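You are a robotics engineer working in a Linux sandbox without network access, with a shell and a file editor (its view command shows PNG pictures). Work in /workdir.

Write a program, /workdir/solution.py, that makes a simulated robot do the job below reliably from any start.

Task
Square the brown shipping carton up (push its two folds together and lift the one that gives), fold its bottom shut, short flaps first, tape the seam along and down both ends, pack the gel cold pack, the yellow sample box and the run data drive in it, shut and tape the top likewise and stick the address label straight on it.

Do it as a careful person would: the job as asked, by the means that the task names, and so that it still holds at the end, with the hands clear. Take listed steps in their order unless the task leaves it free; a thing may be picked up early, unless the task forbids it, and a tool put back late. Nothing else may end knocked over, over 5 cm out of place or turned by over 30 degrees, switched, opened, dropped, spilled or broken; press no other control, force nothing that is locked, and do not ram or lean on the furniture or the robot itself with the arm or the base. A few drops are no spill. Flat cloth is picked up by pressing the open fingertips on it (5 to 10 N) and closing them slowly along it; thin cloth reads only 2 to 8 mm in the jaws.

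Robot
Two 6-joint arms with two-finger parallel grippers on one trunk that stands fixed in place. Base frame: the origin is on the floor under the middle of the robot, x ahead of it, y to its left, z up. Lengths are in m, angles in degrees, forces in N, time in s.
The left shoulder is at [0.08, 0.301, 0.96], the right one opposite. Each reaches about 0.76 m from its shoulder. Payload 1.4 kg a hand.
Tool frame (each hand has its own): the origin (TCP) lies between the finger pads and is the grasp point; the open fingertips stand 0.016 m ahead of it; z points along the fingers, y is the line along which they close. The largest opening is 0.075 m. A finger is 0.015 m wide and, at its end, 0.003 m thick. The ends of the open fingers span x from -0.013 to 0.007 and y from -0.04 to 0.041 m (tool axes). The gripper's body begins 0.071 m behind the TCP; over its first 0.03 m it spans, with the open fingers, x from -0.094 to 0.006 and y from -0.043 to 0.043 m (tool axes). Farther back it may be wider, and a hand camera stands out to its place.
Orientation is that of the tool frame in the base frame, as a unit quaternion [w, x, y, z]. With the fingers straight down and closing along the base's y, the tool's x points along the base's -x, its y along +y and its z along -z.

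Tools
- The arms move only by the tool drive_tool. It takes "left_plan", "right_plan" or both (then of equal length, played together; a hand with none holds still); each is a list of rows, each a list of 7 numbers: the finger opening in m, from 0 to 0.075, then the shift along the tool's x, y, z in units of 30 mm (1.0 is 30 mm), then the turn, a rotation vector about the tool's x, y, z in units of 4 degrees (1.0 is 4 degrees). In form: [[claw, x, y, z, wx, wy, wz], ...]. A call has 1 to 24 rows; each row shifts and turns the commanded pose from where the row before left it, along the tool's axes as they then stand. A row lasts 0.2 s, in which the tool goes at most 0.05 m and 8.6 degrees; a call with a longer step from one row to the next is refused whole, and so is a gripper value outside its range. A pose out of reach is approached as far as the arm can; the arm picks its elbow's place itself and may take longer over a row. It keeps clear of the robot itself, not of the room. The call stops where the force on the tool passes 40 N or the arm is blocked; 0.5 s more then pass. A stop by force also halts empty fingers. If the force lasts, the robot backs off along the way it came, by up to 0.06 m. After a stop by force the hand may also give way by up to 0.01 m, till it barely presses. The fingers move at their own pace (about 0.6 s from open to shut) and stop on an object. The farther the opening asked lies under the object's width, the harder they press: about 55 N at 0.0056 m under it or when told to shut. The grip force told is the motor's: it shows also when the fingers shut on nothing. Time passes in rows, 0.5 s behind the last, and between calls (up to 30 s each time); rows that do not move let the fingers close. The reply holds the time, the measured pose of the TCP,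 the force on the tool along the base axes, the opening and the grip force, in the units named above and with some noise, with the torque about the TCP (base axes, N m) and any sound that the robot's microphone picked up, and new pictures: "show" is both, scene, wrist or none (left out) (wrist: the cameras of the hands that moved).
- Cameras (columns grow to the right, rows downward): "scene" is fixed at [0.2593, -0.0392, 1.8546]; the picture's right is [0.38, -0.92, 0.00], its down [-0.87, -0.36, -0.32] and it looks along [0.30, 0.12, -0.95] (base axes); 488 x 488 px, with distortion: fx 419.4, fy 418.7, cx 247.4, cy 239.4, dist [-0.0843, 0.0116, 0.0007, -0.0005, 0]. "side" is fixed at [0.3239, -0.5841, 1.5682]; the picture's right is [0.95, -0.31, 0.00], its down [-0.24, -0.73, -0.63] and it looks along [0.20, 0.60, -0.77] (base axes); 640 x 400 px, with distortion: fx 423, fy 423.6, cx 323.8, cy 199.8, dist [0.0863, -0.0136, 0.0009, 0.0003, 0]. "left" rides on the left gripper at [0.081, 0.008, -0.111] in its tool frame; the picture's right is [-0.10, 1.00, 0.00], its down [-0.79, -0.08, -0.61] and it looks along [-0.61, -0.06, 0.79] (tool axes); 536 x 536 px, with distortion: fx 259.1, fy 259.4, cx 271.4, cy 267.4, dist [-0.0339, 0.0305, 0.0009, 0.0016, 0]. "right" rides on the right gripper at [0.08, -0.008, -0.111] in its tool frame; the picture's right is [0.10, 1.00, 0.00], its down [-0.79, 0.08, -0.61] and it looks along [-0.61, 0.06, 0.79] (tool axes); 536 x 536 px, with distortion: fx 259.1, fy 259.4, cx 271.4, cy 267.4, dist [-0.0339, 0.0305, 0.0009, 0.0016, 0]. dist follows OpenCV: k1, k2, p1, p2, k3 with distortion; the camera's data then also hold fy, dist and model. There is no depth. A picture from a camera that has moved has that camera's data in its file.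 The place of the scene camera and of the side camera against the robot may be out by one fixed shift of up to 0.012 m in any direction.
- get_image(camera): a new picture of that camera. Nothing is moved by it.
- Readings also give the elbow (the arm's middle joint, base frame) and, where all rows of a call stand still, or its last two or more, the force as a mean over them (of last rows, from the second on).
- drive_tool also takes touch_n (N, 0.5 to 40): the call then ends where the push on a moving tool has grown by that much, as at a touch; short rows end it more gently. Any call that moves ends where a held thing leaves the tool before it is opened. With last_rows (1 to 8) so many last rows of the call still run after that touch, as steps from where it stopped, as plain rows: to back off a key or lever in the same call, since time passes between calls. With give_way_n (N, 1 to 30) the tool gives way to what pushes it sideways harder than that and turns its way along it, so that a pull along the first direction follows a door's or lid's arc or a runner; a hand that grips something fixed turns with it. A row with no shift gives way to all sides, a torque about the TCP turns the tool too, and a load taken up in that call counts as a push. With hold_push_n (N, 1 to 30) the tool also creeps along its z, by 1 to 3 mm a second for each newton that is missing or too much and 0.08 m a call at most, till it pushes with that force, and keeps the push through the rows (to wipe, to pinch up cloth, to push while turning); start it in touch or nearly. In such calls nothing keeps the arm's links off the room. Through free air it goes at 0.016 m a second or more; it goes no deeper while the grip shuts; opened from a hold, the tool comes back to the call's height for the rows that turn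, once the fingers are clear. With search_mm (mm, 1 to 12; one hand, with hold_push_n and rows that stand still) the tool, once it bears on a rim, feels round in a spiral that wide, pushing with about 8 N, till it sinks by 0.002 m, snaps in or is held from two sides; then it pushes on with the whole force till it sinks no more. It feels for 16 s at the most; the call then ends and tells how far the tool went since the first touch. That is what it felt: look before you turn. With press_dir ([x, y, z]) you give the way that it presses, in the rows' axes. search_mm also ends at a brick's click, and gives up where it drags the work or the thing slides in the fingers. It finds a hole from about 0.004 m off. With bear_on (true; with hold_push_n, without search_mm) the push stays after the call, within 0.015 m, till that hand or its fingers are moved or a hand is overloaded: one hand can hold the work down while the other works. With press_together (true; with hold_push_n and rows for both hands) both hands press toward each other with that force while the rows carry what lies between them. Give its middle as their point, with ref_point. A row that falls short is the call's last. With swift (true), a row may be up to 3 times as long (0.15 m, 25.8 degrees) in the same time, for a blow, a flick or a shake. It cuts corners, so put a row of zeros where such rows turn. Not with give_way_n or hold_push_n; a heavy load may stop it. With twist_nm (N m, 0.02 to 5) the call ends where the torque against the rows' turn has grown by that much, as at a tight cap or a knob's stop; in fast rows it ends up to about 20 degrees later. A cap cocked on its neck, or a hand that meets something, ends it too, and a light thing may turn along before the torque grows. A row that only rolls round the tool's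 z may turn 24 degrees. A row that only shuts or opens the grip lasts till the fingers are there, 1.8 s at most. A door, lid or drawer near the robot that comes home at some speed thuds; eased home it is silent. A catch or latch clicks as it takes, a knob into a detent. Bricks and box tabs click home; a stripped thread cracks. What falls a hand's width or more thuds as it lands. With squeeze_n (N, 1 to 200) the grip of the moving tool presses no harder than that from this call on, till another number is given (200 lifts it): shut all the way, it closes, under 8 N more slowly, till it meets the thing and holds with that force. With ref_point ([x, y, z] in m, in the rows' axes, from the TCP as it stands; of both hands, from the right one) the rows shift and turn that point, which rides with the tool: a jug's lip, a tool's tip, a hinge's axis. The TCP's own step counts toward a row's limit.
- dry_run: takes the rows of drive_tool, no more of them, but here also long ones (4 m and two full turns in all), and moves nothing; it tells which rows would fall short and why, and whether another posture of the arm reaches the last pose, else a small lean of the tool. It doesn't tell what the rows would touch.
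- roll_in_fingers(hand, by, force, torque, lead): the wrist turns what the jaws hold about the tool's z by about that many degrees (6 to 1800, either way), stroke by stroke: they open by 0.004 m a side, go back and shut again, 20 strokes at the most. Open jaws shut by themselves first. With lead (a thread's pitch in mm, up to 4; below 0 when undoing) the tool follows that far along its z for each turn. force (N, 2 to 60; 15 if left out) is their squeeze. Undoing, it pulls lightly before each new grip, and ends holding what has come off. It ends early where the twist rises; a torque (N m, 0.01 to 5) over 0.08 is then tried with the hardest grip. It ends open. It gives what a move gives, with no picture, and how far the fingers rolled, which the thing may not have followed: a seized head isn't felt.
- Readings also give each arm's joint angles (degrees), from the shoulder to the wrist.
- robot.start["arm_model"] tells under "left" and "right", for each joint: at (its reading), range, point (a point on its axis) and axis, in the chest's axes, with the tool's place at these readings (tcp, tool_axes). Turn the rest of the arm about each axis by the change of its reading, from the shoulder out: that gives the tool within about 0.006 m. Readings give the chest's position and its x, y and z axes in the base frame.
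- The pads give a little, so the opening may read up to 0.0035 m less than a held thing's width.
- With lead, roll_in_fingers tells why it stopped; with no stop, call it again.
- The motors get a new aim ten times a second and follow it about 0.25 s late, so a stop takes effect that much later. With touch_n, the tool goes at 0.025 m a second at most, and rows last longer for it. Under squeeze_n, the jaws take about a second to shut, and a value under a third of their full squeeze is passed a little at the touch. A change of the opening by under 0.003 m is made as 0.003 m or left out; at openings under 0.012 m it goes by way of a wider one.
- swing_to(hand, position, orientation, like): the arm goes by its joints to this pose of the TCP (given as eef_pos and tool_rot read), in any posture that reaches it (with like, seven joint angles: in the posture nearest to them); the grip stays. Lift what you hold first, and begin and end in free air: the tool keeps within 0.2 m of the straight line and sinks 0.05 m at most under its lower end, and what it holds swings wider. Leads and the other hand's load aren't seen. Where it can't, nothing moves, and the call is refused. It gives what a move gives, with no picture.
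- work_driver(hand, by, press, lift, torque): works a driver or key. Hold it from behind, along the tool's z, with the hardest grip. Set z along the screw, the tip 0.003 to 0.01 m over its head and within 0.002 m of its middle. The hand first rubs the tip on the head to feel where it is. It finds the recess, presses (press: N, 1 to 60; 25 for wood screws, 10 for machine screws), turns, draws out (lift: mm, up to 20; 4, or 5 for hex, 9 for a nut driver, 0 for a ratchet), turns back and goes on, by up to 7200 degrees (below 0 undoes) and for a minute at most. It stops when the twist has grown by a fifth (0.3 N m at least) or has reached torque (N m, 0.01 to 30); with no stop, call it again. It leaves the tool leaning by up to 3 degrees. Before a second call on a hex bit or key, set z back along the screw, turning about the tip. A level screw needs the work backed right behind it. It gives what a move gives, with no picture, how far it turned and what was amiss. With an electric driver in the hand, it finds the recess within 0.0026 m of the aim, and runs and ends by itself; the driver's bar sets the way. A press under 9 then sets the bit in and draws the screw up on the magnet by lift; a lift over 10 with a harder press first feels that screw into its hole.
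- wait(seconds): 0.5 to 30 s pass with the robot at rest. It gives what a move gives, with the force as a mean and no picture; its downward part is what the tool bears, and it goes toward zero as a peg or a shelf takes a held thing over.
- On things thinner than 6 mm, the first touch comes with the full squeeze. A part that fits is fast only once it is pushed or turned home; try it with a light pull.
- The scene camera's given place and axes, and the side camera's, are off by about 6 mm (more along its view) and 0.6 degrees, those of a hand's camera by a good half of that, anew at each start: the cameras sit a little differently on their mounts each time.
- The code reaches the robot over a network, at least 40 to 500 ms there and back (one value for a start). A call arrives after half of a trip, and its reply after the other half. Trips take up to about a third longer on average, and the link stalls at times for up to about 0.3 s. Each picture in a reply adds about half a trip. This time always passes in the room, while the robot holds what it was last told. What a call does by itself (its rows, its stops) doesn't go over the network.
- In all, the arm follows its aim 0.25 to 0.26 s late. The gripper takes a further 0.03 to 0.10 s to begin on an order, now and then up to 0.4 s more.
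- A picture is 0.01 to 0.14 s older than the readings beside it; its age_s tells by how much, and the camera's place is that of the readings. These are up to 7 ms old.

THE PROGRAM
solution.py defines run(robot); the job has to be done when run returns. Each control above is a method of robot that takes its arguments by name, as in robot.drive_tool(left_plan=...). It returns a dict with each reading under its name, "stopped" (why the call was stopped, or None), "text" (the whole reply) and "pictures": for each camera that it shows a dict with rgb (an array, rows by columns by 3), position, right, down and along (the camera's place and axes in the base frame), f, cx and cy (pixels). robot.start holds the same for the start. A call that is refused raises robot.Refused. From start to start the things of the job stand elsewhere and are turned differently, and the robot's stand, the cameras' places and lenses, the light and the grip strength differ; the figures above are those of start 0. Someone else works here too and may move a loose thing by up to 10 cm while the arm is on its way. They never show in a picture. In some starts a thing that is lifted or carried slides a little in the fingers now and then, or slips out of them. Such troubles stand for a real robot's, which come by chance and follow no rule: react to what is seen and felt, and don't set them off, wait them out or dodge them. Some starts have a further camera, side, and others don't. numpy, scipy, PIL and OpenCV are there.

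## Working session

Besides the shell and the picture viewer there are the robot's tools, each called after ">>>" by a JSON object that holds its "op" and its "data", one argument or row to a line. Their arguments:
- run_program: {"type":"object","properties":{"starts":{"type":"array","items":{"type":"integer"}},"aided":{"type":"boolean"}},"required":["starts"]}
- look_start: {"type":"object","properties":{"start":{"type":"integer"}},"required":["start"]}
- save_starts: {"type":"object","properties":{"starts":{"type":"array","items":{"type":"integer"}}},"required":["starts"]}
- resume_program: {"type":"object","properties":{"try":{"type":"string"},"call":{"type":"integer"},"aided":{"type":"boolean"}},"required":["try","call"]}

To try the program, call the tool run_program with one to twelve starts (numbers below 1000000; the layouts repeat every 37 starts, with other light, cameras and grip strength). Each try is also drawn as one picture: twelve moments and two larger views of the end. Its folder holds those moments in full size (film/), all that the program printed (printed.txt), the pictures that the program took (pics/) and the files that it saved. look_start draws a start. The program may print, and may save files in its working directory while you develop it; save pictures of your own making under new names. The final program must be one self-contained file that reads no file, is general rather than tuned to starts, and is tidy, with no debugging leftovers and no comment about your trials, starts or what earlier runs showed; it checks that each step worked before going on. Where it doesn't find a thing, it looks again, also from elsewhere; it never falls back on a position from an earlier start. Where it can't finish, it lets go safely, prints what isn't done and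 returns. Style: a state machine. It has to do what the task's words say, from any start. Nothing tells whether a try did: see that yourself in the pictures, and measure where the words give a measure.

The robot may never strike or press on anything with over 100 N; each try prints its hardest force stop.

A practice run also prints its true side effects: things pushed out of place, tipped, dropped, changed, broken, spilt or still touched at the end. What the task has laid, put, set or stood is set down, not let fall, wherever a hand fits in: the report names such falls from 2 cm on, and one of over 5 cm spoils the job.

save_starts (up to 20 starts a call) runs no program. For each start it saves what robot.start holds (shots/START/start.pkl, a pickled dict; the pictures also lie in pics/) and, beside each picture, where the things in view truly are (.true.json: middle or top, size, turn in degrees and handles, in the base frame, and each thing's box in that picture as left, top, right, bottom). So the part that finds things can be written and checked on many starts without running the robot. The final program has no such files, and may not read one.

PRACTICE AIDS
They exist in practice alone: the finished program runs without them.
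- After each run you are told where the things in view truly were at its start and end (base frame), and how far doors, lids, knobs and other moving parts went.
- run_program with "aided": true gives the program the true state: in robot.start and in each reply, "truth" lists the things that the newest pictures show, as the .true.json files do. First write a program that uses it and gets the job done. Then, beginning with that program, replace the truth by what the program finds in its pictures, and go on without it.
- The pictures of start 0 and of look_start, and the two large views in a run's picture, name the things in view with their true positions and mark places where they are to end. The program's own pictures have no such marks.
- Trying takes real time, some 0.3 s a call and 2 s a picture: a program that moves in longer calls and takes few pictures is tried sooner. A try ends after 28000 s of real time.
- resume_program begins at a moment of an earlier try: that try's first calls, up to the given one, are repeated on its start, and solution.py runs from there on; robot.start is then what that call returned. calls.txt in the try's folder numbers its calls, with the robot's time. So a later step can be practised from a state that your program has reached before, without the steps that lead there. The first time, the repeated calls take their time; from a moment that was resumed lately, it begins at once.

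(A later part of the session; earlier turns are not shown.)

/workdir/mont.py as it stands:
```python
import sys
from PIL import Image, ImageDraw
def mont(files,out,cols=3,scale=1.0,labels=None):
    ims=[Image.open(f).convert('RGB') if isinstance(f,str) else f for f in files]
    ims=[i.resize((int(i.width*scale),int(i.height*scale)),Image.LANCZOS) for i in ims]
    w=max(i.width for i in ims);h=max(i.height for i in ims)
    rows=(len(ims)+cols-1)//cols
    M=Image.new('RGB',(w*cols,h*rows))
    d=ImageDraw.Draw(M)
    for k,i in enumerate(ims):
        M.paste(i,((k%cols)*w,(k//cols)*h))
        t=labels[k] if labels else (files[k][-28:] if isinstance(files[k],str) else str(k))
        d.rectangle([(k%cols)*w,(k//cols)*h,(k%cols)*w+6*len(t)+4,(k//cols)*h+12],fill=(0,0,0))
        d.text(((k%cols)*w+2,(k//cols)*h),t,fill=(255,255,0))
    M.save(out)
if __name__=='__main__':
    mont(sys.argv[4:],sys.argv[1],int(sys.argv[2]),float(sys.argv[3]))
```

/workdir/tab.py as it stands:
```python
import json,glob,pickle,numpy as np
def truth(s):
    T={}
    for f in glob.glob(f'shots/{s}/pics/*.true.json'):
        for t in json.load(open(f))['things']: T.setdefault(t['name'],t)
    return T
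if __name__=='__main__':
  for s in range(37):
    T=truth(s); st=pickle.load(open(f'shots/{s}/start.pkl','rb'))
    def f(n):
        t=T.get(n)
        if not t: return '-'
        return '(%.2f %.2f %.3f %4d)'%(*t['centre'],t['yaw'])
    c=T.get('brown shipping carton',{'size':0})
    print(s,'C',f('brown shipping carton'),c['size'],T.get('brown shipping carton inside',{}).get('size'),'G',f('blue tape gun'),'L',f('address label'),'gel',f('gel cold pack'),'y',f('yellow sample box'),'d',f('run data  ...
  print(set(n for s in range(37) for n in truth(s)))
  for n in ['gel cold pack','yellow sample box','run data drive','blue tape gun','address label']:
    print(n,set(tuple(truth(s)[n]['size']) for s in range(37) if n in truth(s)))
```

View /workdir/v/a.png

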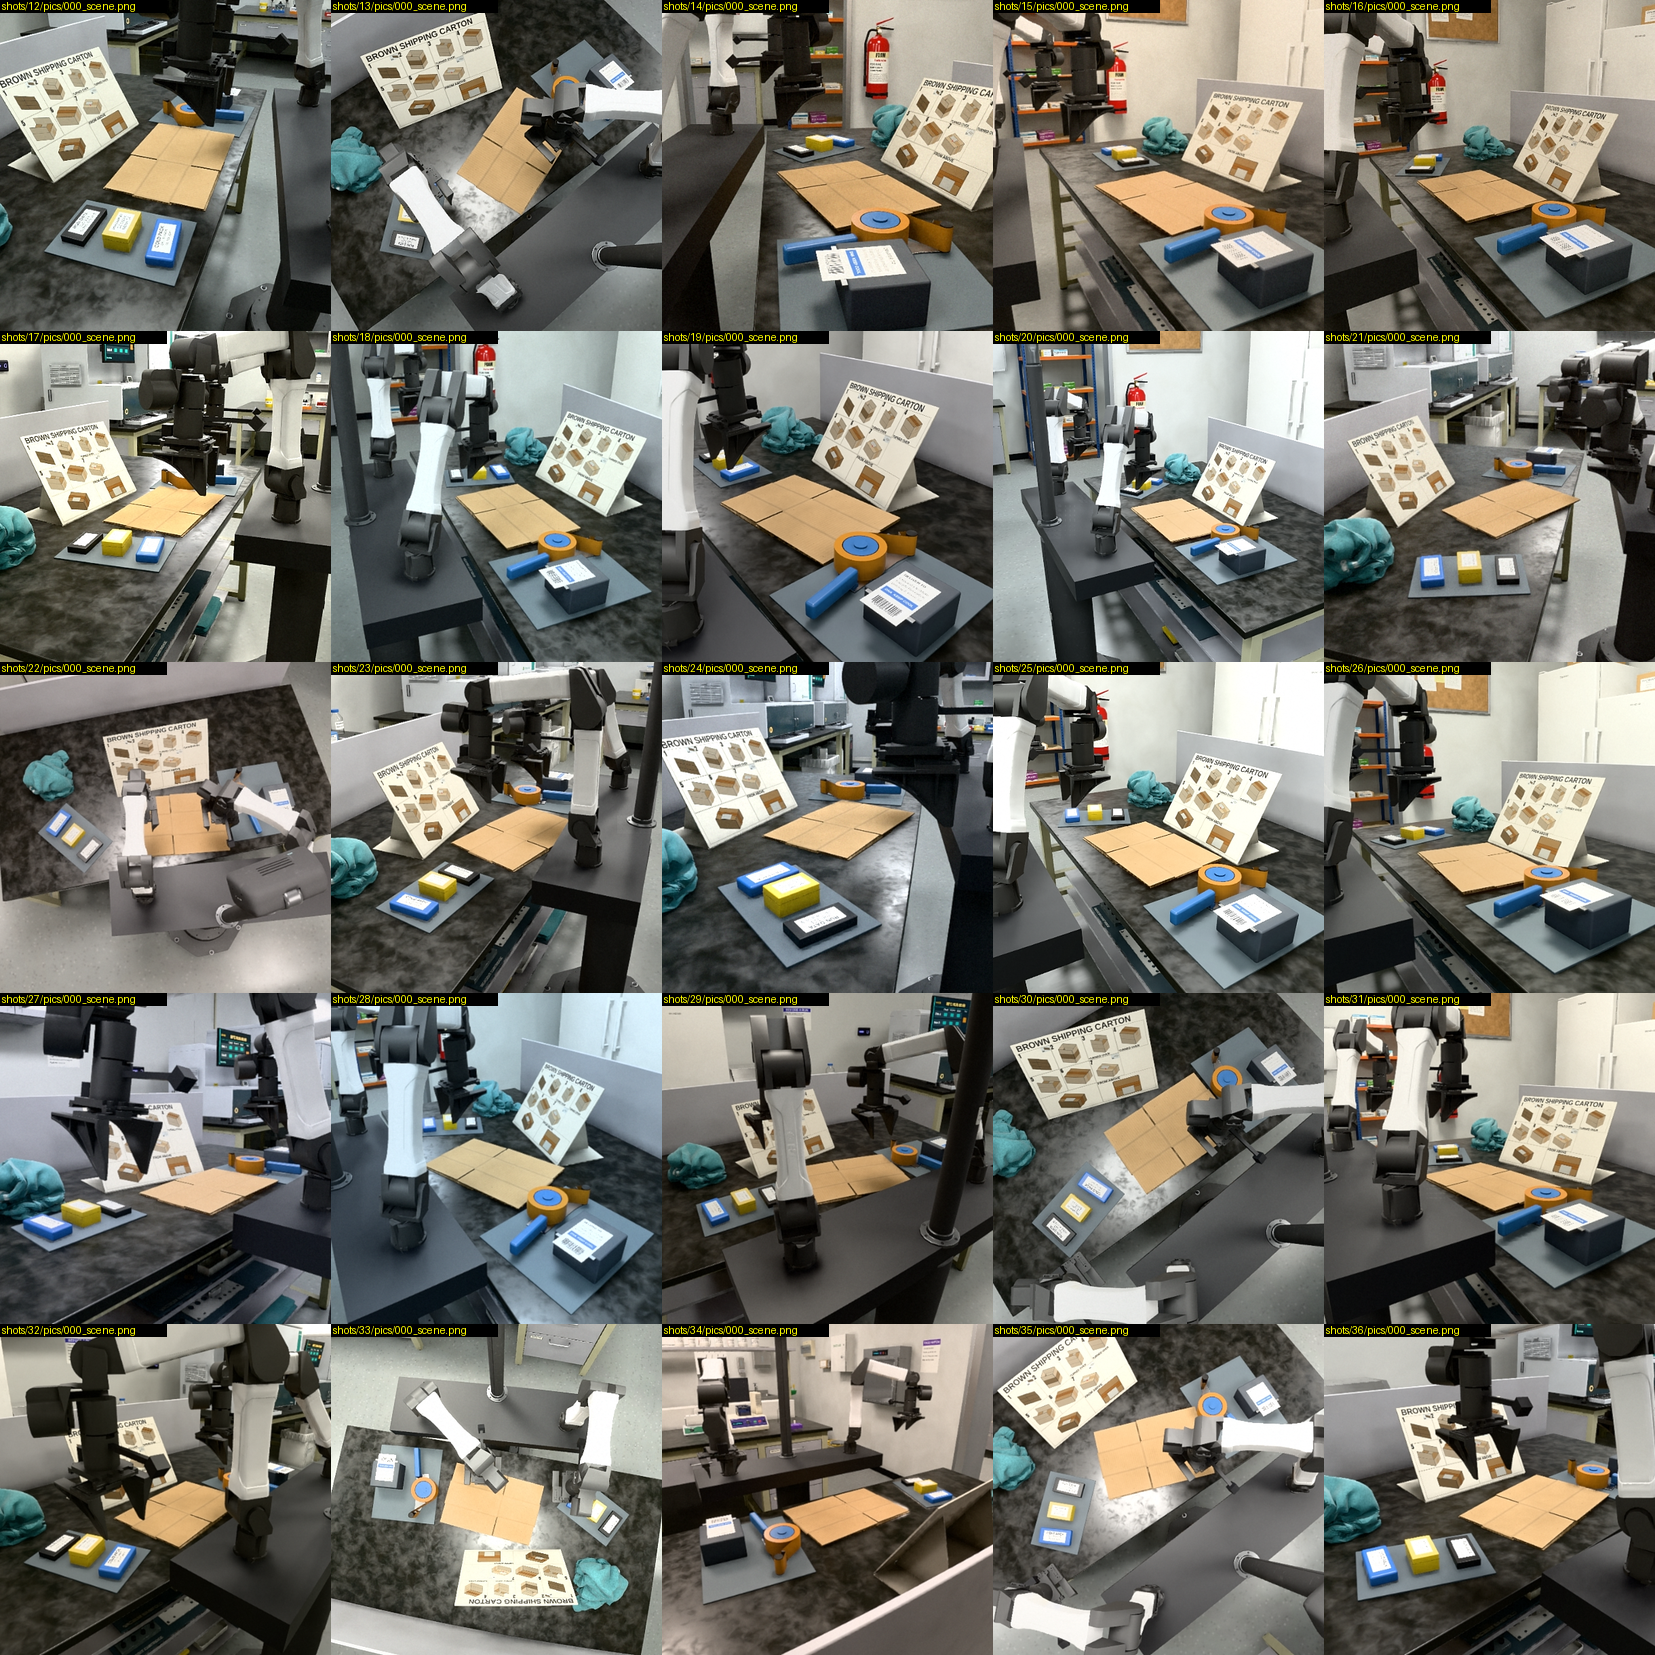

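```bash
cd /workdir; python3 -m pip list 2>/dev/null | head -40; which gcc g++ cc; python3 -c "
from tab import *
for s in range(37):
    T=truth(s)
    for n in ['packing tool board','outgoing goods board','label feeder']:
        if n in T: print(s,T[n])
T=truth(2)
for k,v in T.items(): print(v)
print(sum('side' in pickle.load(open(f'shots/{s}/start.pkl','rb'))['pictures'] for s in range(37)))
"
```

```text
1 {'name': 'outgoing goods board', 'centre': [0.41, 0.444, 0.742], 'size': [0.18, 0.28, 0.005], 'yaw': -152.0, 'tilt': 0, 'foot_top_z': [0.74, 0.745], 'box': [449, 181, 611, 294]}
3 {'name': 'outgoing goods board', 'centre': [0.485, 0.538, 0.742], 'size': [0.18, 0.28, 0.005], 'yaw': -140.0, 'tilt': 0, 'foot_top_z': [0.74, 0.745], 'box': [203, 219, 303, 351]}
4 {'name': 'outgoing goods board', 'centre': [0.476, 0.425, 0.742], 'size': [0.18, 0.28, 0.005], 'yaw': -174.0, 'tilt': 0, 'foot_top_z': [0.74, 0.745], 'box': [426, 247, 581, 334]}
5 {'name': 'outgoing goods board', 'centre': [0.555, 0.498, 0.742], 'size': [0.18, 0.28, 0.005], 'yaw': -112.0, 'tilt': 0, 'foot_top_z': [0.74, 0.745], 'box': [218, 59, 307, 99]}
6 {'name': 'outgoing goods board', 'centre': [0.523, 0.428, 0.742], 'size': [0.18, 0.28, 0.005], 'yaw': 2.0, 'tilt': 0, 'foot_top_z': [0.74, 0.745], 'box': [148, 230, 306, 384]}
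7 {'name': 'outgoing goods board', 'centre': [0.456, 0.441, 0.742], 'size': [0.18, 0.28, 0.005], 'yaw': 120.0, 'tilt': 0, 'foot_top_z': [0.74, 0.745], 'box': [124, 268, 294, 366]}
8 {'name': 'packing tool board', 'centre': [0.421, -0.365, 0.742], 'size': [0.29, 0.34, 0.005], 'yaw': -95.0, 'tilt': 0, 'foot_top_z': [0.74, 0.745], 'box': [166, 234, 346, 399]}
8 {'name': 'outgoing goods board', 'centre': [0.276, 0.435, 0.742], 'size': [0.18, 0.28, 0.005], 'yaw': 11.0, 'tilt': 0, 'foot_top_z': [0.74, 0.745], 'box': [382, 104, 476, 171]}
8 {'name': 'label feeder', 'centre': [0.386, -0.438, 0.782], 'size': [0.12, 0.118, 0.075], 'yaw': -95.0, 'tilt': 0, 'foot_top_z': [0.745, 0.82], 'box': [181, 267, 255, 344]}
9 {'name': 'outgoing goods board', 'centre': [0.481, 0.29, 0.742], 'size': [0.18, 0.28, 0.005], 'yaw': 18.0, 'tilt': 0, 'foot_top_z': [0.74, 0.745], 'box': [188, 240, 306, 388]}
10 {'name': 'outgoing goods board', 'centre': [0.454, 0.372, 0.742], 'size': [0.18, 0.28, 0.005], 'yaw': 170.0, 'tilt': 0, 'foot_top_z': [0.74, 0.745], 'box': [255, 95, 299, 147]}
11 {'name': 'outgoing goods board', 'centre': [0.535, 0.291, 0.742], 'size': [0.18, 0.28, 0.005], 'yaw': 90.0, 'tilt': 0, 'foot_top_z': [0.74, 0.745], 'box': [115, 268, 294, 352]}
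12 {'name': 'outgoing goods board', 'centre': [0.478, 0.301, 0.742], 'size': [0.18, 0.28, 0.005], 'yaw': -93.0, 'tilt': 0, 'foot_top_z': [0.74, 0.745], 'box': [454, 204, 593, 313]}
13 {'name': 'outgoing goods board', 'centre': [0.449, 0.387, 0.742], 'size': [0.18, 0.28, 0.005], 'yaw': 41.0, 'tilt': 0, 'foot_top_z': [0.74, 0.745], 'box': [423, 202, 568, 320]}
14 {'name': 'outgoing goods board', 'centre': [0.341, 0.533, 0.742], 'size': [0.18, 0.28, 0.005], 'yaw': 129.0, 'tilt': 0, 'foot_top_z': [0.74, 0.745], 'box': [437, 230, 613, 361]}
15 {'name': 'outgoing goods board', 'centre': [0.537, 0.425, 0.742], 'size': [0.18, 0.28, 0.005], 'yaw': -174.0, 'tilt': 0, 'foot_top_z': [0.74, 0.745], 'box': [276, 73, 349, 134]}
16 {'name': 'outgoing goods board', 'centre': [0.518, 0.381, 0.742], 'size': [0.18, 0.28, 0.005], 'yaw': 144.0, 'tilt': 0, 'foot_top_z': [0.74, 0.745], 'box': [230, 250, 372, 381]}
19 {'name': 'outgoing goods board', 'centre': [0.474, 0.442, 0.742], 'size': [0.18, 0.28, 0.005], 'yaw': 0.0, 'tilt': 0, 'foot_top_z': [0.74, 0.745], 'box': [238, 242, 342, 375]}
20 {'name': 'outgoing goods board', 'centre': [0.544, 0.483, 0.742], 'size': [0.18, 0.28, 0.005], 'yaw': 121.0, 'tilt': 0, 'foot_top_z': [0.74, 0.745], 'box': [254, 63, 333, 126]}
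22 {'name': 'packing tool board', 'centre': [0.448, -0.22, 0.742], 'size': [0.29, 0.34, 0.005], 'yaw': -85.0, 'tilt': 0, 'foot_top_z': [0.74, 0.745], 'box': [119, 246, 296, 404]}
23 {'name': 'outgoing goods board', 'centre': [0.428, 0.413, 0.742], 'size': [0.18, 0.28, 0.005], 'yaw': 170.0, 'tilt': 0, 'foot_top_z': [0.74, 0.745], 'box': [300, 245, 454, 402]}
24 {'name': 'outgoing goods board', 'centre': [0.446, 0.447, 0.742], 'size': [0.18, 0.28, 0.005], 'yaw': 46.0, 'tilt': 0, 'foot_top_z': [0.74, 0.745], 'box': [239, 236, 341, 366]}
25 {'name': 'outgoing goods board', 'centre': [0.485, 0.352, 0.742], 'size': [0.18, 0.28, 0.005], 'yaw': -113.0, 'tilt': 0, 'foot_top_z': [0.74, 0.745], 'box': [173, 262, 322, 404]}
26 {'name': 'outgoing goods board', 'centre': [0.466, 0.453, 0.742], 'size': [0.18, 0.28, 0.005], 'yaw': 106.0, 'tilt': 0, 'foot_top_z': [0.74, 0.745], 'box': [223, 278, 362, 373]}
29 {'name': 'outgoing goods board', 'centre': [0.454, 0.313, 0.742], 'size': [0.18, 0.28, 0.005], 'yaw': 179.0, 'tilt': 0, 'foot_top_z': [0.74, 0.745], 'box': [437, 136, 581, 225]}
30 {'name': 'outgoing goods board', 'centre': [0.426, 0.448, 0.742], 'size': [0.18, 0.28, 0.005], 'yaw': 11.0, 'tilt': 0, 'foot_top_z': [0.74, 0.745], 'box': [283, 248, 360, 356]}
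33 {'name': 'outgoing goods board', 'centre': [0.404, 0.479, 0.742], 'size': [0.18, 0.28, 0.005], 'yaw': -32.0, 'tilt': 0, 'foot_top_z': [0.74, 0.745], 'box': [226, 224, 308, 272]}
34 {'name': 'packing tool board', 'centre': [0.469, -0.336, 0.742], 'size': [0.29, 0.34, 0.005], 'yaw': -96.0, 'tilt': 0, 'foot_top_z': [0.74, 0.745], 'box': [305, 243, 482, 392]}
34 {'name': 'outgoing goods board', 'centre': [0.427, 0.466, 0.742], 'size': [0.18, 0.28, 0.005], 'yaw': 77.0, 'tilt': 0, 'foot_top_z': [0.74, 0.745], 'box': [255, 58, 343, 98]}
34 {'name': 'label feeder', 'centre': [0.433, -0.408, 0.782], 'size': [0.12, 0.118, 0.075], 'yaw': -96.0, 'tilt': 0, 'foot_top_z': [0.745, 0.82], 'box': [355, 303, 421, 378]}
35 {'name': 'outgoing goods board', 'centre': [0.483, 0.401, 0.742], 'size': [0.18, 0.28, 0.005], 'yaw': -139.0, 'tilt': 0, 'foot_top_z': [0.74, 0.745], 'box': [202, 219, 282, 339]}
36 {'name': 'outgoing goods board', 'centre': [0.459, 0.495, 0.742], 'size': [0.18, 0.28, 0.005], 'yaw': 162.0, 'tilt': 0, 'foot_top_z': [0.74, 0.745], 'box': [247, 53, 305, 119]}
{'name': 'brown shipping carton', 'centre': [0.496, 0.121, 0.742], 'size': [0.24, 0.101, 0.004], 'yaw': -92.0, 'tilt': 0, 'foot_top_z': [0.74, 0.743], 'box': [272, 193, 340, 248]}
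{'name': 'gel cold pack', 'centre': [0.546, 0.343, 0.757], 'size': [0.115, 0.056, 0.024], 'yaw': 4.0, 'tilt': 0, 'foot_top_z': [0.745, 0.769], 'box': [225, 244, 278, 283]}
{'name': 'brown shipping carton inside', 'top': [0.452, 0.123, 0.828], 'size': [0.228, 0.158], 'yaw': -92.0}
{'name': 'yellow sample box', 'centre': [0.55, 0.435, 0.765], 'size': [0.085, 0.056, 0.04], 'yaw': 1.0, 'tilt': 0, 'foot_top_z': [0.745, 0.785], 'box': [203, 275, 252, 318]}
{'name': 'run data drive', 'centre': [0.554, 0.527, 0.754], 'size': [0.11, 0.054, 0.018], 'yaw': -3.0, 'tilt': 0, 'foot_top_z': [0.745, 0.763], 'box': [174, 310, 232, 361]}
{'name': 'address label', 'centre': [0.442, -0.393, 0.821], 'size': [0.076, 0.114, 0.0], 'yaw': -90.0, 'tilt': 0, 'foot_top_z': [0.82, 0.821], 'box': [388, 44, 427, 69]}
{'name': 'brown shipping carton back bottom flap', 'centre': [0.396, -0.045, 0.752], 'handles': [[0.36, -0.083, 0.752]], 'moves': 'turns', 'axis': [-0.03, -1.0, 0.0], 'pivot': [0.44, -0.047, 0.752], 'now': 0.0, 'shut_open': [90.0, 0.0], 'box': [340, 130, 404, 207]}
{'name': 'brown shipping carton right bottom flap', 'centre': [0.399, -0.08, 0.745], 'handles': [[0.365, -0.052, 0.744]], 'moves': 'turns', 'axis': [0.03, 1.0, -0.03], 'pivot': [0.442, -0.082, 0.745], 'now': -0.0, 'shut_open': [90.0, 0.0]}
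{'name': 'brown shipping carton front bottom flap', 'centre': [0.402, 0.125, 0.742], 'handles': [[0.369, 0.165, 0.742]], 'moves': 'turns', 'axis': [0.03, 1.0, 0.0], 'pivot': [0.445, 0.123, 0.742], 'now': 0.0, 'shut_open': [90.0, 0.0], 'box': [309, 189, 380, 263]}
{'name': 'brown shipping carton left bottom flap', 'centre': [0.407, 0.16, 0.749], 'handles': [[0.372, 0.133, 0.75]], 'moves': 'turns', 'axis': [-0.03, -1.0, 0.03], 'pivot': [0.451, 0.158, 0.749], 'now': 0.0, 'shut_open': [90.0, 0.0], 'box': [307, 193, 368, 262]}
{'name': 'brown shipping carton back wall', 'centre': [0.49, -0.049, 0.752], 'moves': 'turns', 'axis': [-1.0, 0.03, 0.0], 'pivot': [0.486, -0.168, 0.75], 'now': 178.0, 'shut_open': [90.0, 0.0], 'box': [306, 116, 380, 193]}
{'name': 'brown shipping carton left wall', 'centre': [0.497, 0.156, 0.749], 'moves': 'turns', 'axis': [-1.0, 0.03, 0.0], 'pivot': [0.494, 0.071, 0.75], 'now': 2.0, 'shut_open': [90.0, 0.0], 'box': [274, 178, 339, 247]}
{'name': 'blue tape gun', 'centre': [0.486, -0.24, 0.774], 'size': [0.307, 0.125, 0.058], 'yaw': 10.0, 'tilt': 0, 'foot_top_z': [0.745, 0.803], 'handles': [[0.397, -0.273, 0.774]], 'box': [328, 68, 388, 120]}
{'name': 'brown shipping carton back top flap', 'centre': [0.584, -0.052, 0.752], 'handles': [[0.619, -0.053, 0.752]], 'moves': 'turns', 'axis': [0.03, 1.0, 0.0], 'pivot': [0.541, -0.05, 0.752], 'now': 0.0, 'shut_open': [90.0, 0.0], 'box': [279, 106, 347, 177]}
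{'name': 'brown shipping carton front top flap', 'centre': [0.59, 0.118, 0.742], 'handles': [[0.625, 0.117, 0.742]], 'moves': 'turns', 'axis': [-0.03, -1.0, 0.0], 'pivot': [0.547, 0.12, 0.742], 'now': 0.0, 'shut_open': [90.0, 0.0], 'box': [245, 165, 306, 229]}
{'name': 'brown shipping carton left top flap', 'centre': [0.587, 0.153, 0.749], 'handles': [[0.622, 0.152, 0.749]], 'moves': 'turns', 'axis': [0.03, 1.0, -0.03], 'pivot': [0.544, 0.155, 0.749], 'now': 0.0, 'shut_open': [90.0, 0.0], 'box': [246, 166, 307, 229]}
37which: no gcc in (/usr/local/sbin:/usr/local/bin:/usr/sbin:/usr/bin:/sbin:/bin)
which: no g++ in (/usr/local/sbin:/usr/local/bin:/usr/sbin:/usr/bin:/sbin:/bin)
which: no cc in (/usr/local/sbin:/usr/local/bin:/usr/sbin:/usr/bin:/sbin:/bin)
```

```bash
cd /workdir; python3 mont.py v/a.png 3 0.85 shots/{1,2,3,4,5,6,7,8,9,10,11,12}/pics/000_side.png; python3 -c "
import pickle,numpy as np
for s in range(37):
    st=pickle.load(open(f'shots/{s}/start.pkl','rb'))
    p=st['pictures']
    print(s,[ (c,p[c]['rgb'].shape[:2],round(p[c]['f'])) for c in p if c!='right'],np.round(p['side']['position'],2),st['left_eef_pos'],st['right_eef_pos'])
" | head -20
```

```text
0 [('scene', (488, 488), 419), ('left', (536, 536), 259), ('side', (400, 640), 423)] [ 0.32 -0.58  1.57] [0.2442, 0.3102, 1.0123] [0.272, -0.0006, 0.9624]
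1 [('scene', (488, 488), 603), ('left', (536, 536), 259), ('side', (400, 640), 525)] [ 1.08 -0.01  1.64] [0.2895, 0.3581, 0.9924] [0.2698, -0.0255, 0.9625]
2 [('scene', (488, 488), 603), ('left', (536, 536), 259), ('side', (400, 640), 421)] [0.23 0.59 1.71] [0.2004, 0.5215, 1.0152] [0.2715, -0.0204, 0.9618]
3 [('scene', (488, 488), 389), ('left', (536, 536), 259), ('side', (400, 640), 399)] [0.19 0.79 1.63] [0.1653, 0.54, 0.9593] [0.2711, 0.0175, 0.9625]
4 [('scene', (488, 488), 603), ('left', (536, 536), 259), ('side', (400, 640), 484)] [1.13 0.25 1.56] [0.3622, 0.3028, 0.9618] [0.2677, -0.0559, 0.9616]
5 [('scene', (488, 488), 496), ('left', (536, 536), 259), ('side', (400, 640), 449)] [ 0.29 -0.61  1.63] [0.2244, 0.611, 0.9629] [0.2704, -0.026, 0.9623]
6 [('scene', (488, 488), 603), ('left', (536, 536), 259), ('side', (400, 640), 444)] [0.25 0.84 1.41] [0.329, 0.2839, 1.0294] [0.3218, -0.0853, 0.9622]
7 [('scene', (488, 488), 603), ('left', (536, 536), 259), ('side', (400, 640), 498)] [0.09 0.61 1.65] [0.1907, 0.5216, 0.9591] [0.2712, 0.0003, 0.9626]
8 [('scene', (488, 488), 598), ('left', (536, 536), 259), ('side', (400, 640), 525)] [ 1.05 -0.69  1.82] [0.2518, 0.3386, 0.997] [0.3129, -0.3608, 0.9571]
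9 [('scene', (488, 488), 532), ('left', (536, 536), 259), ('side', (400, 640), 511)] [0.24 0.49 1.74] [0.2488, 0.4753, 1.006] [0.3145, -0.1119, 0.9615]
10 [('scene', (488, 488), 445), ('left', (536, 536), 259), ('side', (400, 640), 525)] [ 0.27 -1.16  2.2 ] [0.3314, 0.2149, 0.9611] [0.2696, -0.0324, 0.9621]
11 [('scene', (488, 488), 585), ('left', (536, 536), 259), ('side', (400, 640), 525)] [0.13 0.52 1.66] [0.2631, 0.465, 1.0015] [0.3023, -0.1393, 1.0176]
12 [('scene', (488, 488), 480), ('left', (536, 536), 259), ('side', (400, 640), 496)] [ 1.13 -0.11  1.48] [0.3108, 0.2431, 1.0287] [0.3128, -0.1058, 0.9629]
13 [('scene', (488, 488), 468), ('left', (536, 536), 259), ('side', (400, 640), 454)] [1.03 0.05 1.68] [0.3601, 0.3035, 0.9618] [0.2665, -0.0639, 0.995]
14 [('scene', (488, 488), 573), ('left', (536, 536), 259), ('side', (400, 640), 513)] [1.12 0.38 1.49] [0.1582, 0.5378, 0.9995] [0.2705, 0.0077, 0.9626]
15 [('scene', (488, 488), 518), ('left', (536, 536), 259), ('side', (400, 640), 525)] [ 0.29 -0.97  1.81] [0.2226, 0.5082, 0.9601] [0.268, -0.0579, 0.9612]
16 [('scene', (488, 488), 461), ('left', (536, 536), 259), ('side', (400, 640), 521)] [0.37 0.95 1.83] [0.3226, 0.2244, 0.961] [0.2682, -0.0547, 0.9619]
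17 [('scene', (488, 488), 603), ('left', (536, 536), 259), ('side', (400, 640), 448)] [0.33 0.68 1.65] [0.2102, 0.516, 0.9958] [0.2711, -0.035, 0.9619]
18 [('scene', (488, 488), 603), ('left', (536, 536), 259), ('side', (400, 640), 525)] [0.12 0.58 1.69] [0.1767, 0.5296, 1.0306] [0.2714, 0.0133, 0.9623]
19 [('scene', (488, 488), 588), ('left', (536, 536), 259), ('side', (400, 640), 370)] [0.33 0.7  1.63] [0.1974, 0.5269, 0.9613] [0.2721, -0.0014, 0.9627]
```

View /workdir/v/a.png

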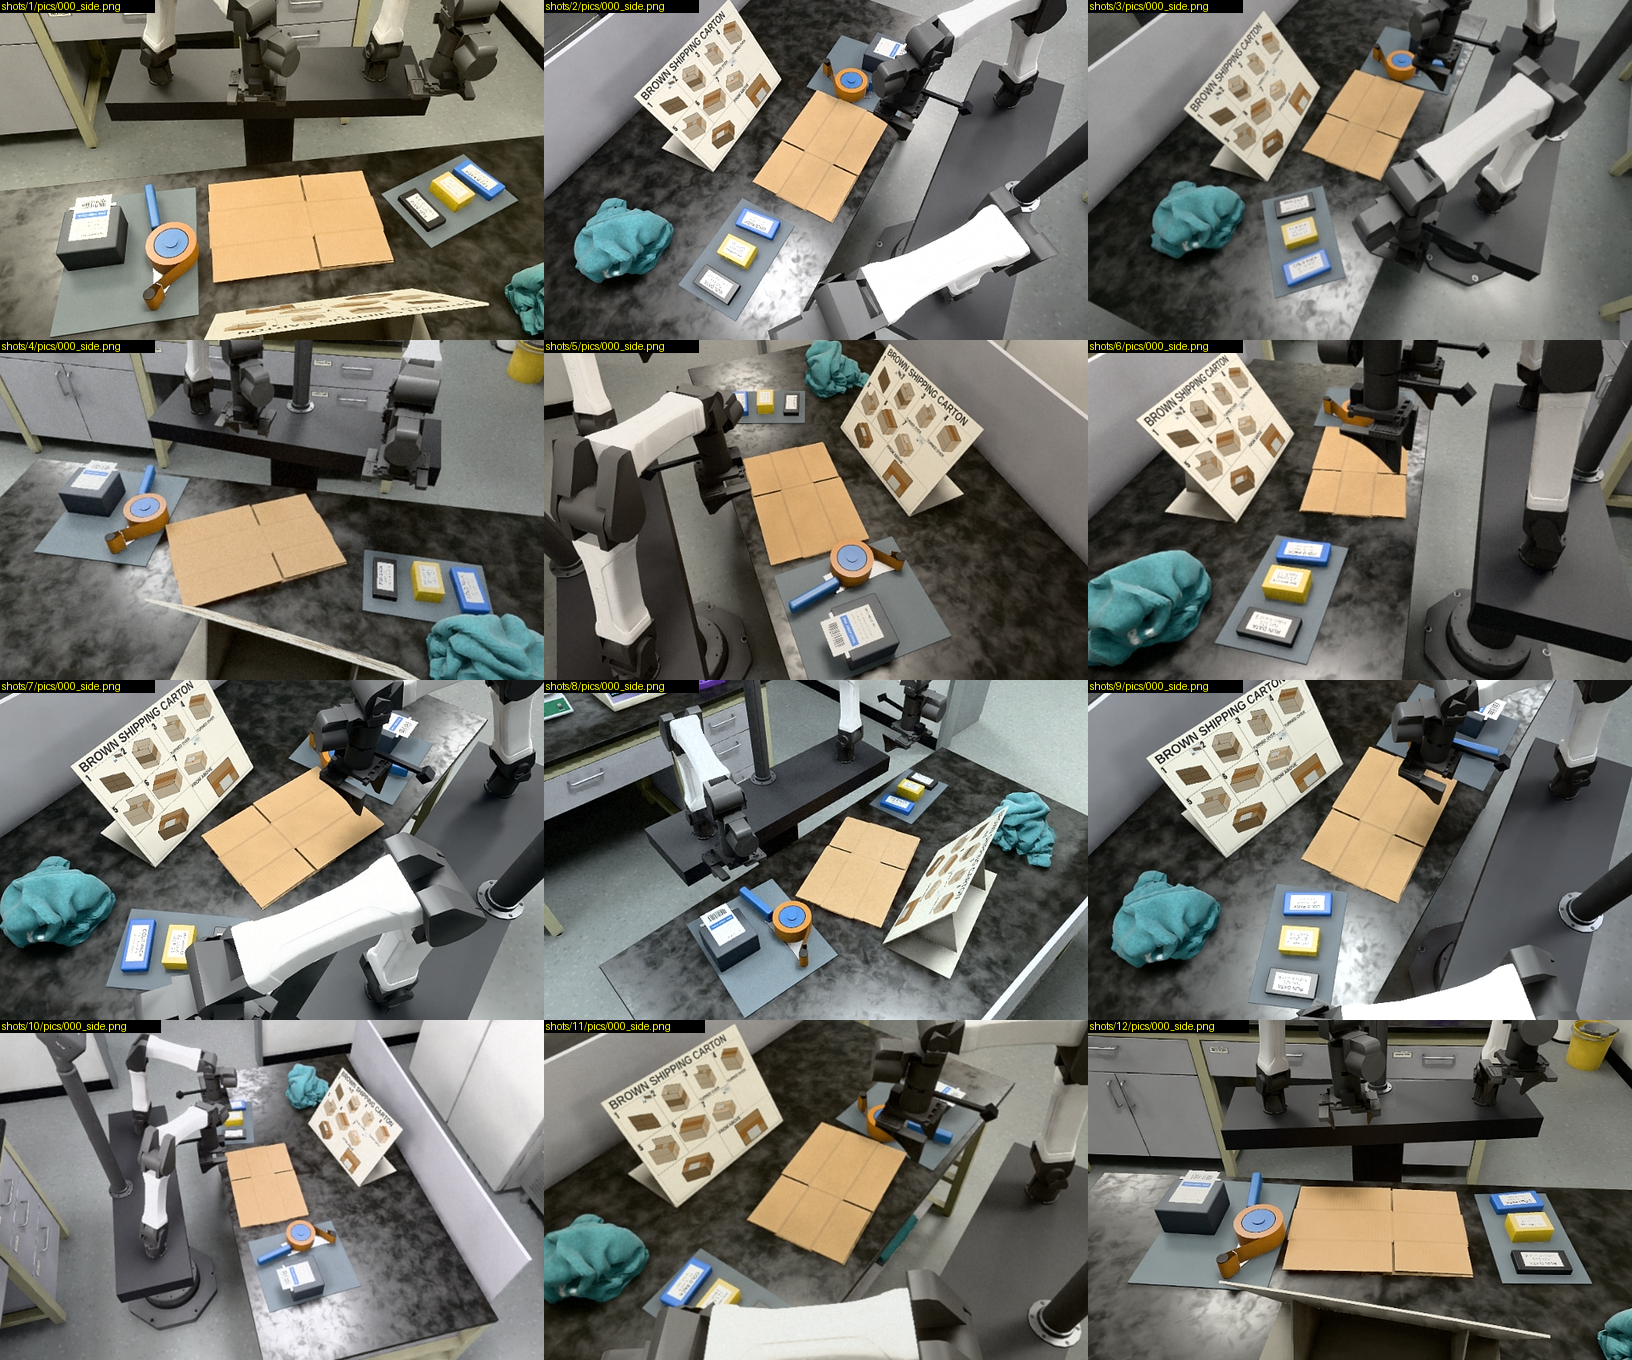

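```bash
cd /workdir; python3 -c "
import numpy, scipy, cv2, PIL; print(numpy.__version__, scipy.__version__, cv2.__version__, PIL.__version__)
import importlib.util as u
for m in ['matplotlib','numba','sklearn','skimage']: print(m, u.find_spec(m) is not None)
import pickle, numpy as np
for s in (0,1,8):
  st=pickle.load(open(f'shots/{s}/start.pkl','rb'))
  for side in ('left','right'):
    m=st['arm_model'][side]
    from scipy.spatial.transform import Rotation as Ro
    P=np.array(m['point']);A=np.array(m['axis']);q=np.array(m['at']);tcp=np.array(m['tcp']);R=np.array(m['tool_axes']).T
    # back to the zero pose
    for j in [6,5,4,3,1,0]:
        r=Ro.from_rotvec(A[j]/np.linalg.norm(A[j])*np.radians(-q[j])).as_matrix()
        for k in range(j+1,7):
            P[k]=P[j]+r@(P[k]-P[j]);A[k]=r@A[k]
        tcp=P[j]+r@(tcp-P[j]);R=r@R
    print(s,side,st['chest position']);print(np.round(np.c_[P,A],4));print(np.round(tcp,4),np.round(R,3).tolist())
"
```

```text
2.3.5 1.16.1 4.12.0 12.3.0
matplotlib False
numba False
sklearn False
skimage False
0 left [0.0001, 0.0, 0.96]
[[ 6.000e-02  3.000e-01 -4.090e-02  0.000e+00  0.000e+00 -1.000e+00]
 [ 8.000e-02  3.000e-01  0.000e+00  0.000e+00  1.000e+00  0.000e+00]
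 [ 8.000e-02  3.000e-01  0.000e+00  0.000e+00  0.000e+00  0.000e+00]
 [ 8.000e-02  3.000e-01  2.640e-01  0.000e+00  1.000e+00 -0.000e+00]
 [ 2.000e-02  3.000e-01  5.090e-01  0.000e+00  1.000e+00  0.000e+00]
 [-1.940e-02  3.001e-01  5.830e-01 -1.000e+00  0.000e+00  1.000e-04]
 [ 2.010e-02  2.648e-01  5.830e-01  0.000e+00  1.000e+00  0.000e+00]]
[0.064  0.1337 0.5829] [[1.0, 0.0, -0.0], [-0.0, -0.0, -1.0], [-0.0, 1.0, -0.0]]
0 right [0.0001, 0.0, 0.96]
[[ 6.000e-02 -3.000e-01 -4.090e-02  0.000e+00  0.000e+00  1.000e+00]
 [ 8.000e-02 -2.999e-01  0.000e+00 -1.000e-04  1.000e+00  0.000e+00]
 [ 8.000e-02 -2.999e-01  0.000e+00  0.000e+00  0.000e+00  0.000e+00]
 [ 8.000e-02 -3.000e-01  2.640e-01 -1.000e-04  1.000e+00 -0.000e+00]
 [ 2.010e-02 -3.000e-01  5.091e-01 -1.000e-04  1.000e+00  0.000e+00]
 [-1.940e-02 -3.000e-01  5.831e-01  1.000e+00  1.000e-04 -1.000e-04]
 [ 2.010e-02 -2.647e-01  5.832e-01 -0.000e+00  1.000e+00 -1.000e-04]]
[ 0.0642 -0.1337  0.5831] [[1.0, -0.0, -0.0], [0.0, -0.0, 1.0], [-0.0, -1.0, -0.0]]
1 left [-0.0001, 0.0001, 0.96]
[[ 6.000e-02  3.000e-01 -4.090e-02  0.000e+00  0.000e+00 -1.000e+00]
 [ 8.000e-02  3.000e-01  0.000e+00  1.000e-04  1.000e+00  0.000e+00]
 [ 8.000e-02  3.000e-01  0.000e+00  0.000e+00  0.000e+00  0.000e+00]
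 [ 8.000e-02  3.000e-01  2.640e-01  1.000e-04  1.000e+00 -0.000e+00]
 [ 2.000e-02  2.999e-01  5.089e-01  1.000e-04  1.000e+00  0.000e+00]
 [-1.950e-02  3.000e-01  5.829e-01 -1.000e+00  1.000e-04 -1.000e-04]
 [ 2.000e-02  2.647e-01  5.830e-01  1.000e-04  1.000e+00  0.000e+00]]
[0.064  0.1338 0.5829] [[1.0, -0.0, -0.0], [-0.0, -0.0, -1.0], [0.0, 1.0, -0.0]]
1 right [-0.0001, 0.0001, 0.96]
[[ 6.000e-02 -3.000e-01 -4.090e-02  0.000e+00  0.000e+00  1.000e+00]
 [ 8.000e-02 -3.000e-01  0.000e+00  0.000e+00  1.000e+00  0.000e+00]
 [ 8.000e-02 -3.000e-01  0.000e+00  0.000e+00  0.000e+00  0.000e+00]
 [ 8.000e-02 -2.999e-01  2.640e-01  0.000e+00  1.000e+00 -0.000e+00]
 [ 2.000e-02 -3.000e-01  5.090e-01  0.000e+00  1.000e+00 -0.000e+00]
 [-1.950e-02 -3.000e-01  5.830e-01  1.000e+00 -0.000e+00 -2.000e-04]
 [ 2.000e-02 -2.647e-01  5.831e-01  0.000e+00  1.000e+00  0.000e+00]]
[ 0.0641 -0.1336  0.5831] [[1.0, -0.0, 0.0], [-0.0, 0.0, 1.0], [-0.0, -1.0, 0.0]]
8 left [0.0, 0.0001, 0.9601]
[[ 6.000e-02  3.000e-01 -4.090e-02  0.000e+00  0.000e+00 -1.000e+00]
 [ 8.000e-02  3.000e-01  0.000e+00  1.000e-04  1.000e+00  0.000e+00]
 [ 8.000e-02  3.000e-01  0.000e+00  0.000e+00  0.000e+00  0.000e+00]
 [ 8.000e-02  3.000e-01  2.640e-01  1.000e-04  1.000e+00  0.000e+00]
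 [ 2.000e-02  3.000e-01  5.090e-01  1.000e-04  1.000e+00  0.000e+00]
 [-1.950e-02  3.000e-01  5.830e-01 -1.000e+00  1.000e-04 -1.000e-04]
 [ 2.000e-02  2.647e-01  5.830e-01  1.000e-04  1.000e+00  1.000e-04]]
[0.064  0.1337 0.583 ] [[1.0, -0.0, -0.0], [-0.0, -0.0, -1.0], [0.0, 1.0, -0.0]]
8 right [0.0, 0.0001, 0.9601]
[[ 6.000e-02 -3.000e-01 -4.090e-02  0.000e+00  0.000e+00  1.000e+00]
 [ 8.000e-02 -3.000e-01 -0.000e+00 -1.000e-04  1.000e+00  0.000e+00]
 [ 8.000e-02 -3.000e-01 -0.000e+00  0.000e+00  0.000e+00  0.000e+00]
 [ 8.000e-02 -3.000e-01  2.640e-01 -1.000e-04  1.000e+00 -0.000e+00]
 [ 2.010e-02 -3.000e-01  5.090e-01 -1.000e-04  1.000e+00 -0.000e+00]
 [-1.950e-02 -3.000e-01  5.831e-01  1.000e+00  1.000e-04 -0.000e+00]
 [ 2.000e-02 -2.648e-01  5.831e-01 -0.000e+00  1.000e+00  0.000e+00]]
[ 0.064  -0.1338  0.5831] [[1.0, -0.0, -0.0], [0.0, -0.0, 1.0], [-0.0, -1.0, 0.0]]
```

```bash
cd /workdir; mkdir -p src; cat > src/kin.py <<'E'
import math
import numpy as np
import cv2
from scipy.spatial.transform import Rotation

SIDES = ("left", "right")
SIGN = {"left": 1.0, "right": -1.0}
UP = np.array([0.0, 0.0, 1.0])
Q_LOW = np.array([-148.0, -88.0, 2.0, -88.0, 2.0, -118.0])
Q_HIGH = np.array([173.0, 118.0, 175.0, 88.0, 178.0, 118.0])
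WRIST_TO_TCP = np.array([0.044, 0.0, 0.1663])


def vec(*a):
    return np.array(a, float)


def unit(v):
    v = np.asarray(v, float)
    return v / np.linalg.norm(v)


def rot(axis, deg):
    return Rotation.from_rotvec(unit(axis) * math.radians(deg)).as_matrix()


def rx(deg):
    c, s = math.cos(math.radians(deg)), math.sin(math.radians(deg))
    return np.array([[1, 0, 0], [0, c, -s], [0, s, c]])


def ry(deg):
    c, s = math.cos(math.radians(deg)), math.sin(math.radians(deg))
    return np.array([[c, 0, s], [0, 1, 0], [-s, 0, c]])


def rz(deg):
    c, s = math.cos(math.radians(deg)), math.sin(math.radians(deg))
    return np.array([[c, -s, 0], [s, c, 0], [0, 0, 1]])


def rotvec(R):
    return Rotation.from_matrix(R).as_rotvec()


def from_rotvec(v):
    return Rotation.from_rotvec(v).as_matrix()


def angle_of(R):
    return math.degrees(math.acos(max(-1.0, min(1.0, (np.trace(R) - 1) / 2))))


def wrap(deg, period=360.0):
    return (deg + period / 2) % period - period / 2


def pose(p, R=None):
    T = np.eye(4)
    T[:3, 3] = p
    if R is not None:
        T[:3, :3] = R
    return T


def inv(T):
    return pose(-T[:3, :3].T @ T[:3, 3], T[:3, :3].T)


def apply(T, p):
    return np.asarray(p, float) @ T[:3, :3].T + T[:3, 3]


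def axes(z, x):
    """Orientation with this z axis and an x axis as near as may be to the given one."""
    z = unit(z)
    x = unit(np.asarray(x, float) - z * np.dot(x, z))
    return np.column_stack([x, np.cross(z, x), z])


def blend(A, B, t):
    R = A[:3, :3] @ from_rotvec(rotvec(A[:3, :3].T @ B[:3, :3]) * t)
    return pose(A[:3, 3] * (1 - t) + B[:3, 3] * t, R)


def arm_points(side, q):
    """Shoulder, elbow, wrist pitch joint, wrist centre and the tool's pose."""
    s = SIGN[side]
    Y = rz(-s * q[0])
    shoulder = vec(0.06, 0.3 * s, 0.96) + Y @ vec(0.02, 0, 0)
    elbow = shoulder + Y @ ry(q[1]) @ vec(0, 0, 0.264)
    pitch = elbow + Y @ ry(q[1] + q[2]) @ vec(-0.06, 0, 0.245)
    C = Y @ ry(q[1] + q[2] + q[3])
    wrist = pitch + C @ vec(0, 0, 0.074)
    R = C @ rx(s * (90 - q[4])) @ rz(-s * q[5])
    return shoulder, elbow, pitch, wrist, pose(wrist + R @ WRIST_TO_TCP, R)


def fk(side, q):
    return arm_points(side, q)[4]


def ik(side, T):
    """Joint angles for a tool pose and their least distance from a limit (below 0: out of reach)."""
    s = SIGN[side]
    R = T[:3, :3]
    w = T[:3, 3] - R @ WRIST_TO_TCP - vec(0.06, 0.3 * s, 0.96)
    yaw = math.degrees(math.atan2(w[1], w[0]))
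    M = rz(-yaw) @ R
    c = math.degrees(math.atan2(M[0, 2], M[2, 2]))
    c = wrap(c - 135) + 135
    beta = math.degrees(math.asin(max(-1.0, min(1.0, -M[1, 2]))))
    gamma = math.degrees(math.atan2(M[1, 0], M[1, 1]))
    r = math.hypot(w[0], w[1]) - 0.02 - 0.074 * math.sin(math.radians(c))
    h = w[2] - 0.074 * math.cos(math.radians(c))
    upper, fore, kink = 0.264, math.hypot(0.06, 0.245), math.degrees(math.atan2(0.06, 0.245))
    d = math.hypot(r, h)
    cos_bend = (d * d - upper ** 2 - fore ** 2) / (2 * upper * fore)
    bend = math.acos(max(-1.0, min(1.0, cos_bend)))
    a = math.degrees(math.atan2(r, h) - math.atan2(fore * math.sin(bend), upper + fore * math.cos(bend)))
    b = math.degrees(bend) + kink
    q = vec(-s * yaw, a, b, c - a - b, 90 - s * beta, -s * gamma)
    margin = min(np.min(q - Q_LOW), np.min(Q_HIGH - q), (upper + fore - 0.004 - d) * 1000)
    return q, margin
E
cat > src/x0.py <<'E'

import json, pickle, time
from PIL import Image

def read_pose(r, side):
    w, x, y, z = r[side + "_tool_rot"]
    return pose(r[side + "_eef_pos"], Rotation.from_quat([x, y, z, w]).as_matrix())

def read_q(r, side):
    return np.delete(np.array(r[side + "_joint angles"], float), 2)

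class Rig:
    def __init__(s, robot):
        s.robot = robot; s.r = robot.start
        s.cmd = {k: read_pose(s.r, k) for k in SIDES}
        s.claw = {k: 0.075 for k in SIDES}
    def rows(s, side, poses):
        out = []; T = s.cmd[side]
        for P in poses:
            D = inv(T) @ P
            out.append([s.claw[side], *(D[:3, 3] / 0.03), *(np.degrees(rotvec(D[:3, :3])) / 4)])
            T = P
        s.cmd[side] = T
        return [[float(v) for v in r] for r in out]
    def go(s, side, T):
        q0, _ = ik(side, s.cmd[side]); q1, m = ik(side, T)
        print('go', side, np.round(q1), 'margin', round(m, 1))
        n = 1
        while True:
            P = [fk(side, q0 + (q1 - q0) * k / n) for k in range(n + 1)]
            P[0] = s.cmd[side]
            if all(np.linalg.norm((inv(a) @ b)[:3, 3]) < 0.045 and angle_of((inv(a) @ b)[:3, :3]) < 8 for a, b in zip(P, P[1:])): break
            n += 1
        P = P[1:]
        for i in range(0, len(P), 24):
            s.r = s.robot.drive_tool(**{side + '_plan': s.rows(side, P[i:i + 24])})
        D = inv(s.cmd[side]) @ read_pose(s.r, side)
        print('  err', np.round((read_pose(s.r, side)[:3, 3] - s.cmd[side][:3, 3]) * 1000, 1), np.round(np.degrees(rotvec(D[:3, :3])), 1), 'dq', np.round(read_q(s.r, side) - q1, 1), s.r['stopped'], s.r[side + '_wrist_force'], s.r['time'])

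CAM = {'left': pose([0.081, 0.008, -0.111], axes([-0.61, -0.06, 0.79], [-0.10, 1.0, 0])), 'right': pose([0.08, -0.008, -0.111], axes([-0.61, 0.06, 0.79], [0.10, 1.0, 0]))}

def view(side, eye, target, above=25):
    """tool pose whose camera at eye sees the target `above` degrees over the picture's middle"""
    d = unit(np.array(target) - eye)
    base = vec(0.06, 0.3 * SIGN[side], 0.96)
    best = None
    for roll in range(0, 360, 10):
        C = axes(d, vec(0, 1, 0.01)) @ rz(roll) @ rx(-above)
        T = pose(eye, C) @ inv(CAM[side])
        q, m = ik(side, T)
        sc = min(m, 25) + 200 * min(T[2, 3], 0.9)
        if best is None or sc > best[0]: best = (sc, T)
    return best[1]
E
cat > src/e1.py <<'E'

def run(robot):
    g = Rig(robot)
    print(robot.start.keys())
    print([m for m in dir(robot) if not m.startswith('_')])
    def tool(yaw, pitch, roll=0): return rz(yaw) @ ry(180 - pitch) @ rz(roll)
    r = g.r
    for p, R in [((0.45, -0.22, 0.98), tool(0, 0)), ((0.50, -0.22, 0.87), tool(0, 0)), ((0.56, -0.20, 0.87), tool(0, 10)), ((0.58, -0.20, 0.87), tool(0, 15, 90)), ((0.58, -0.22, 0.87), tool(0, 15, -90)), ((0.50, -0.35, 0.92), tool(0, 0)), ((0.50, -0.1, 1.0), tool(30, 30))]:
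        g.go('right', pose(p, R))
        r = robot.get_image(camera='right')
    print(r.keys(), r['text'])
    for p, R in [((0.5, 0.25, 1.05), tool(0, 30)), ((0.66, 0.17, 1.02), tool(-10, 55))]:
        g.go('left', pose(p, R))
        r = robot.get_image(camera='left')
    r = robot.wait(seconds=1)
    print(r['text'])
    robot.get_image(camera='side')
E
cat src/kin.py src/x0.py src/e1.py > solution.py; python3 -c "
from solution import *
st=pickle.load(open('shots/0/start.pkl','rb'))
for k in SIDES:
    q=read_q(st,k); print(q, ik(k,read_pose(st,k)), np.round(fk(k,q)-read_pose(st,k),4))
"
```

```text
[ -2.1  -9.6 105.9  83.2  90.4  -2.9] (array([ -2.08213599,  -9.43533786, 105.81080284,  83.26122846,
        90.44302377,  -2.88566839]), np.float64(4.738771538277746)) [[ 0.     -0.0001  0.0024 -0.0002]
 [-0.0001  0.     -0.0007 -0.0001]
 [-0.0024 -0.0006  0.      0.0001]
 [ 0.      0.      0.      0.    ]]
[49.3 27.3 74.7 77.7 89.6 49.1] (array([49.2535775 , 27.2174939 , 74.78369305, 77.71541805, 89.45183362,
       49.02575036]), np.float64(10.284581954806171)) [[-0.      0.0005  0.0021  0.0003]
 [ 0.0005  0.     -0.0015  0.0003]
 [-0.0021 -0.0015 -0.     -0.0003]
 [ 0.      0.      0.      0.    ]]
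```

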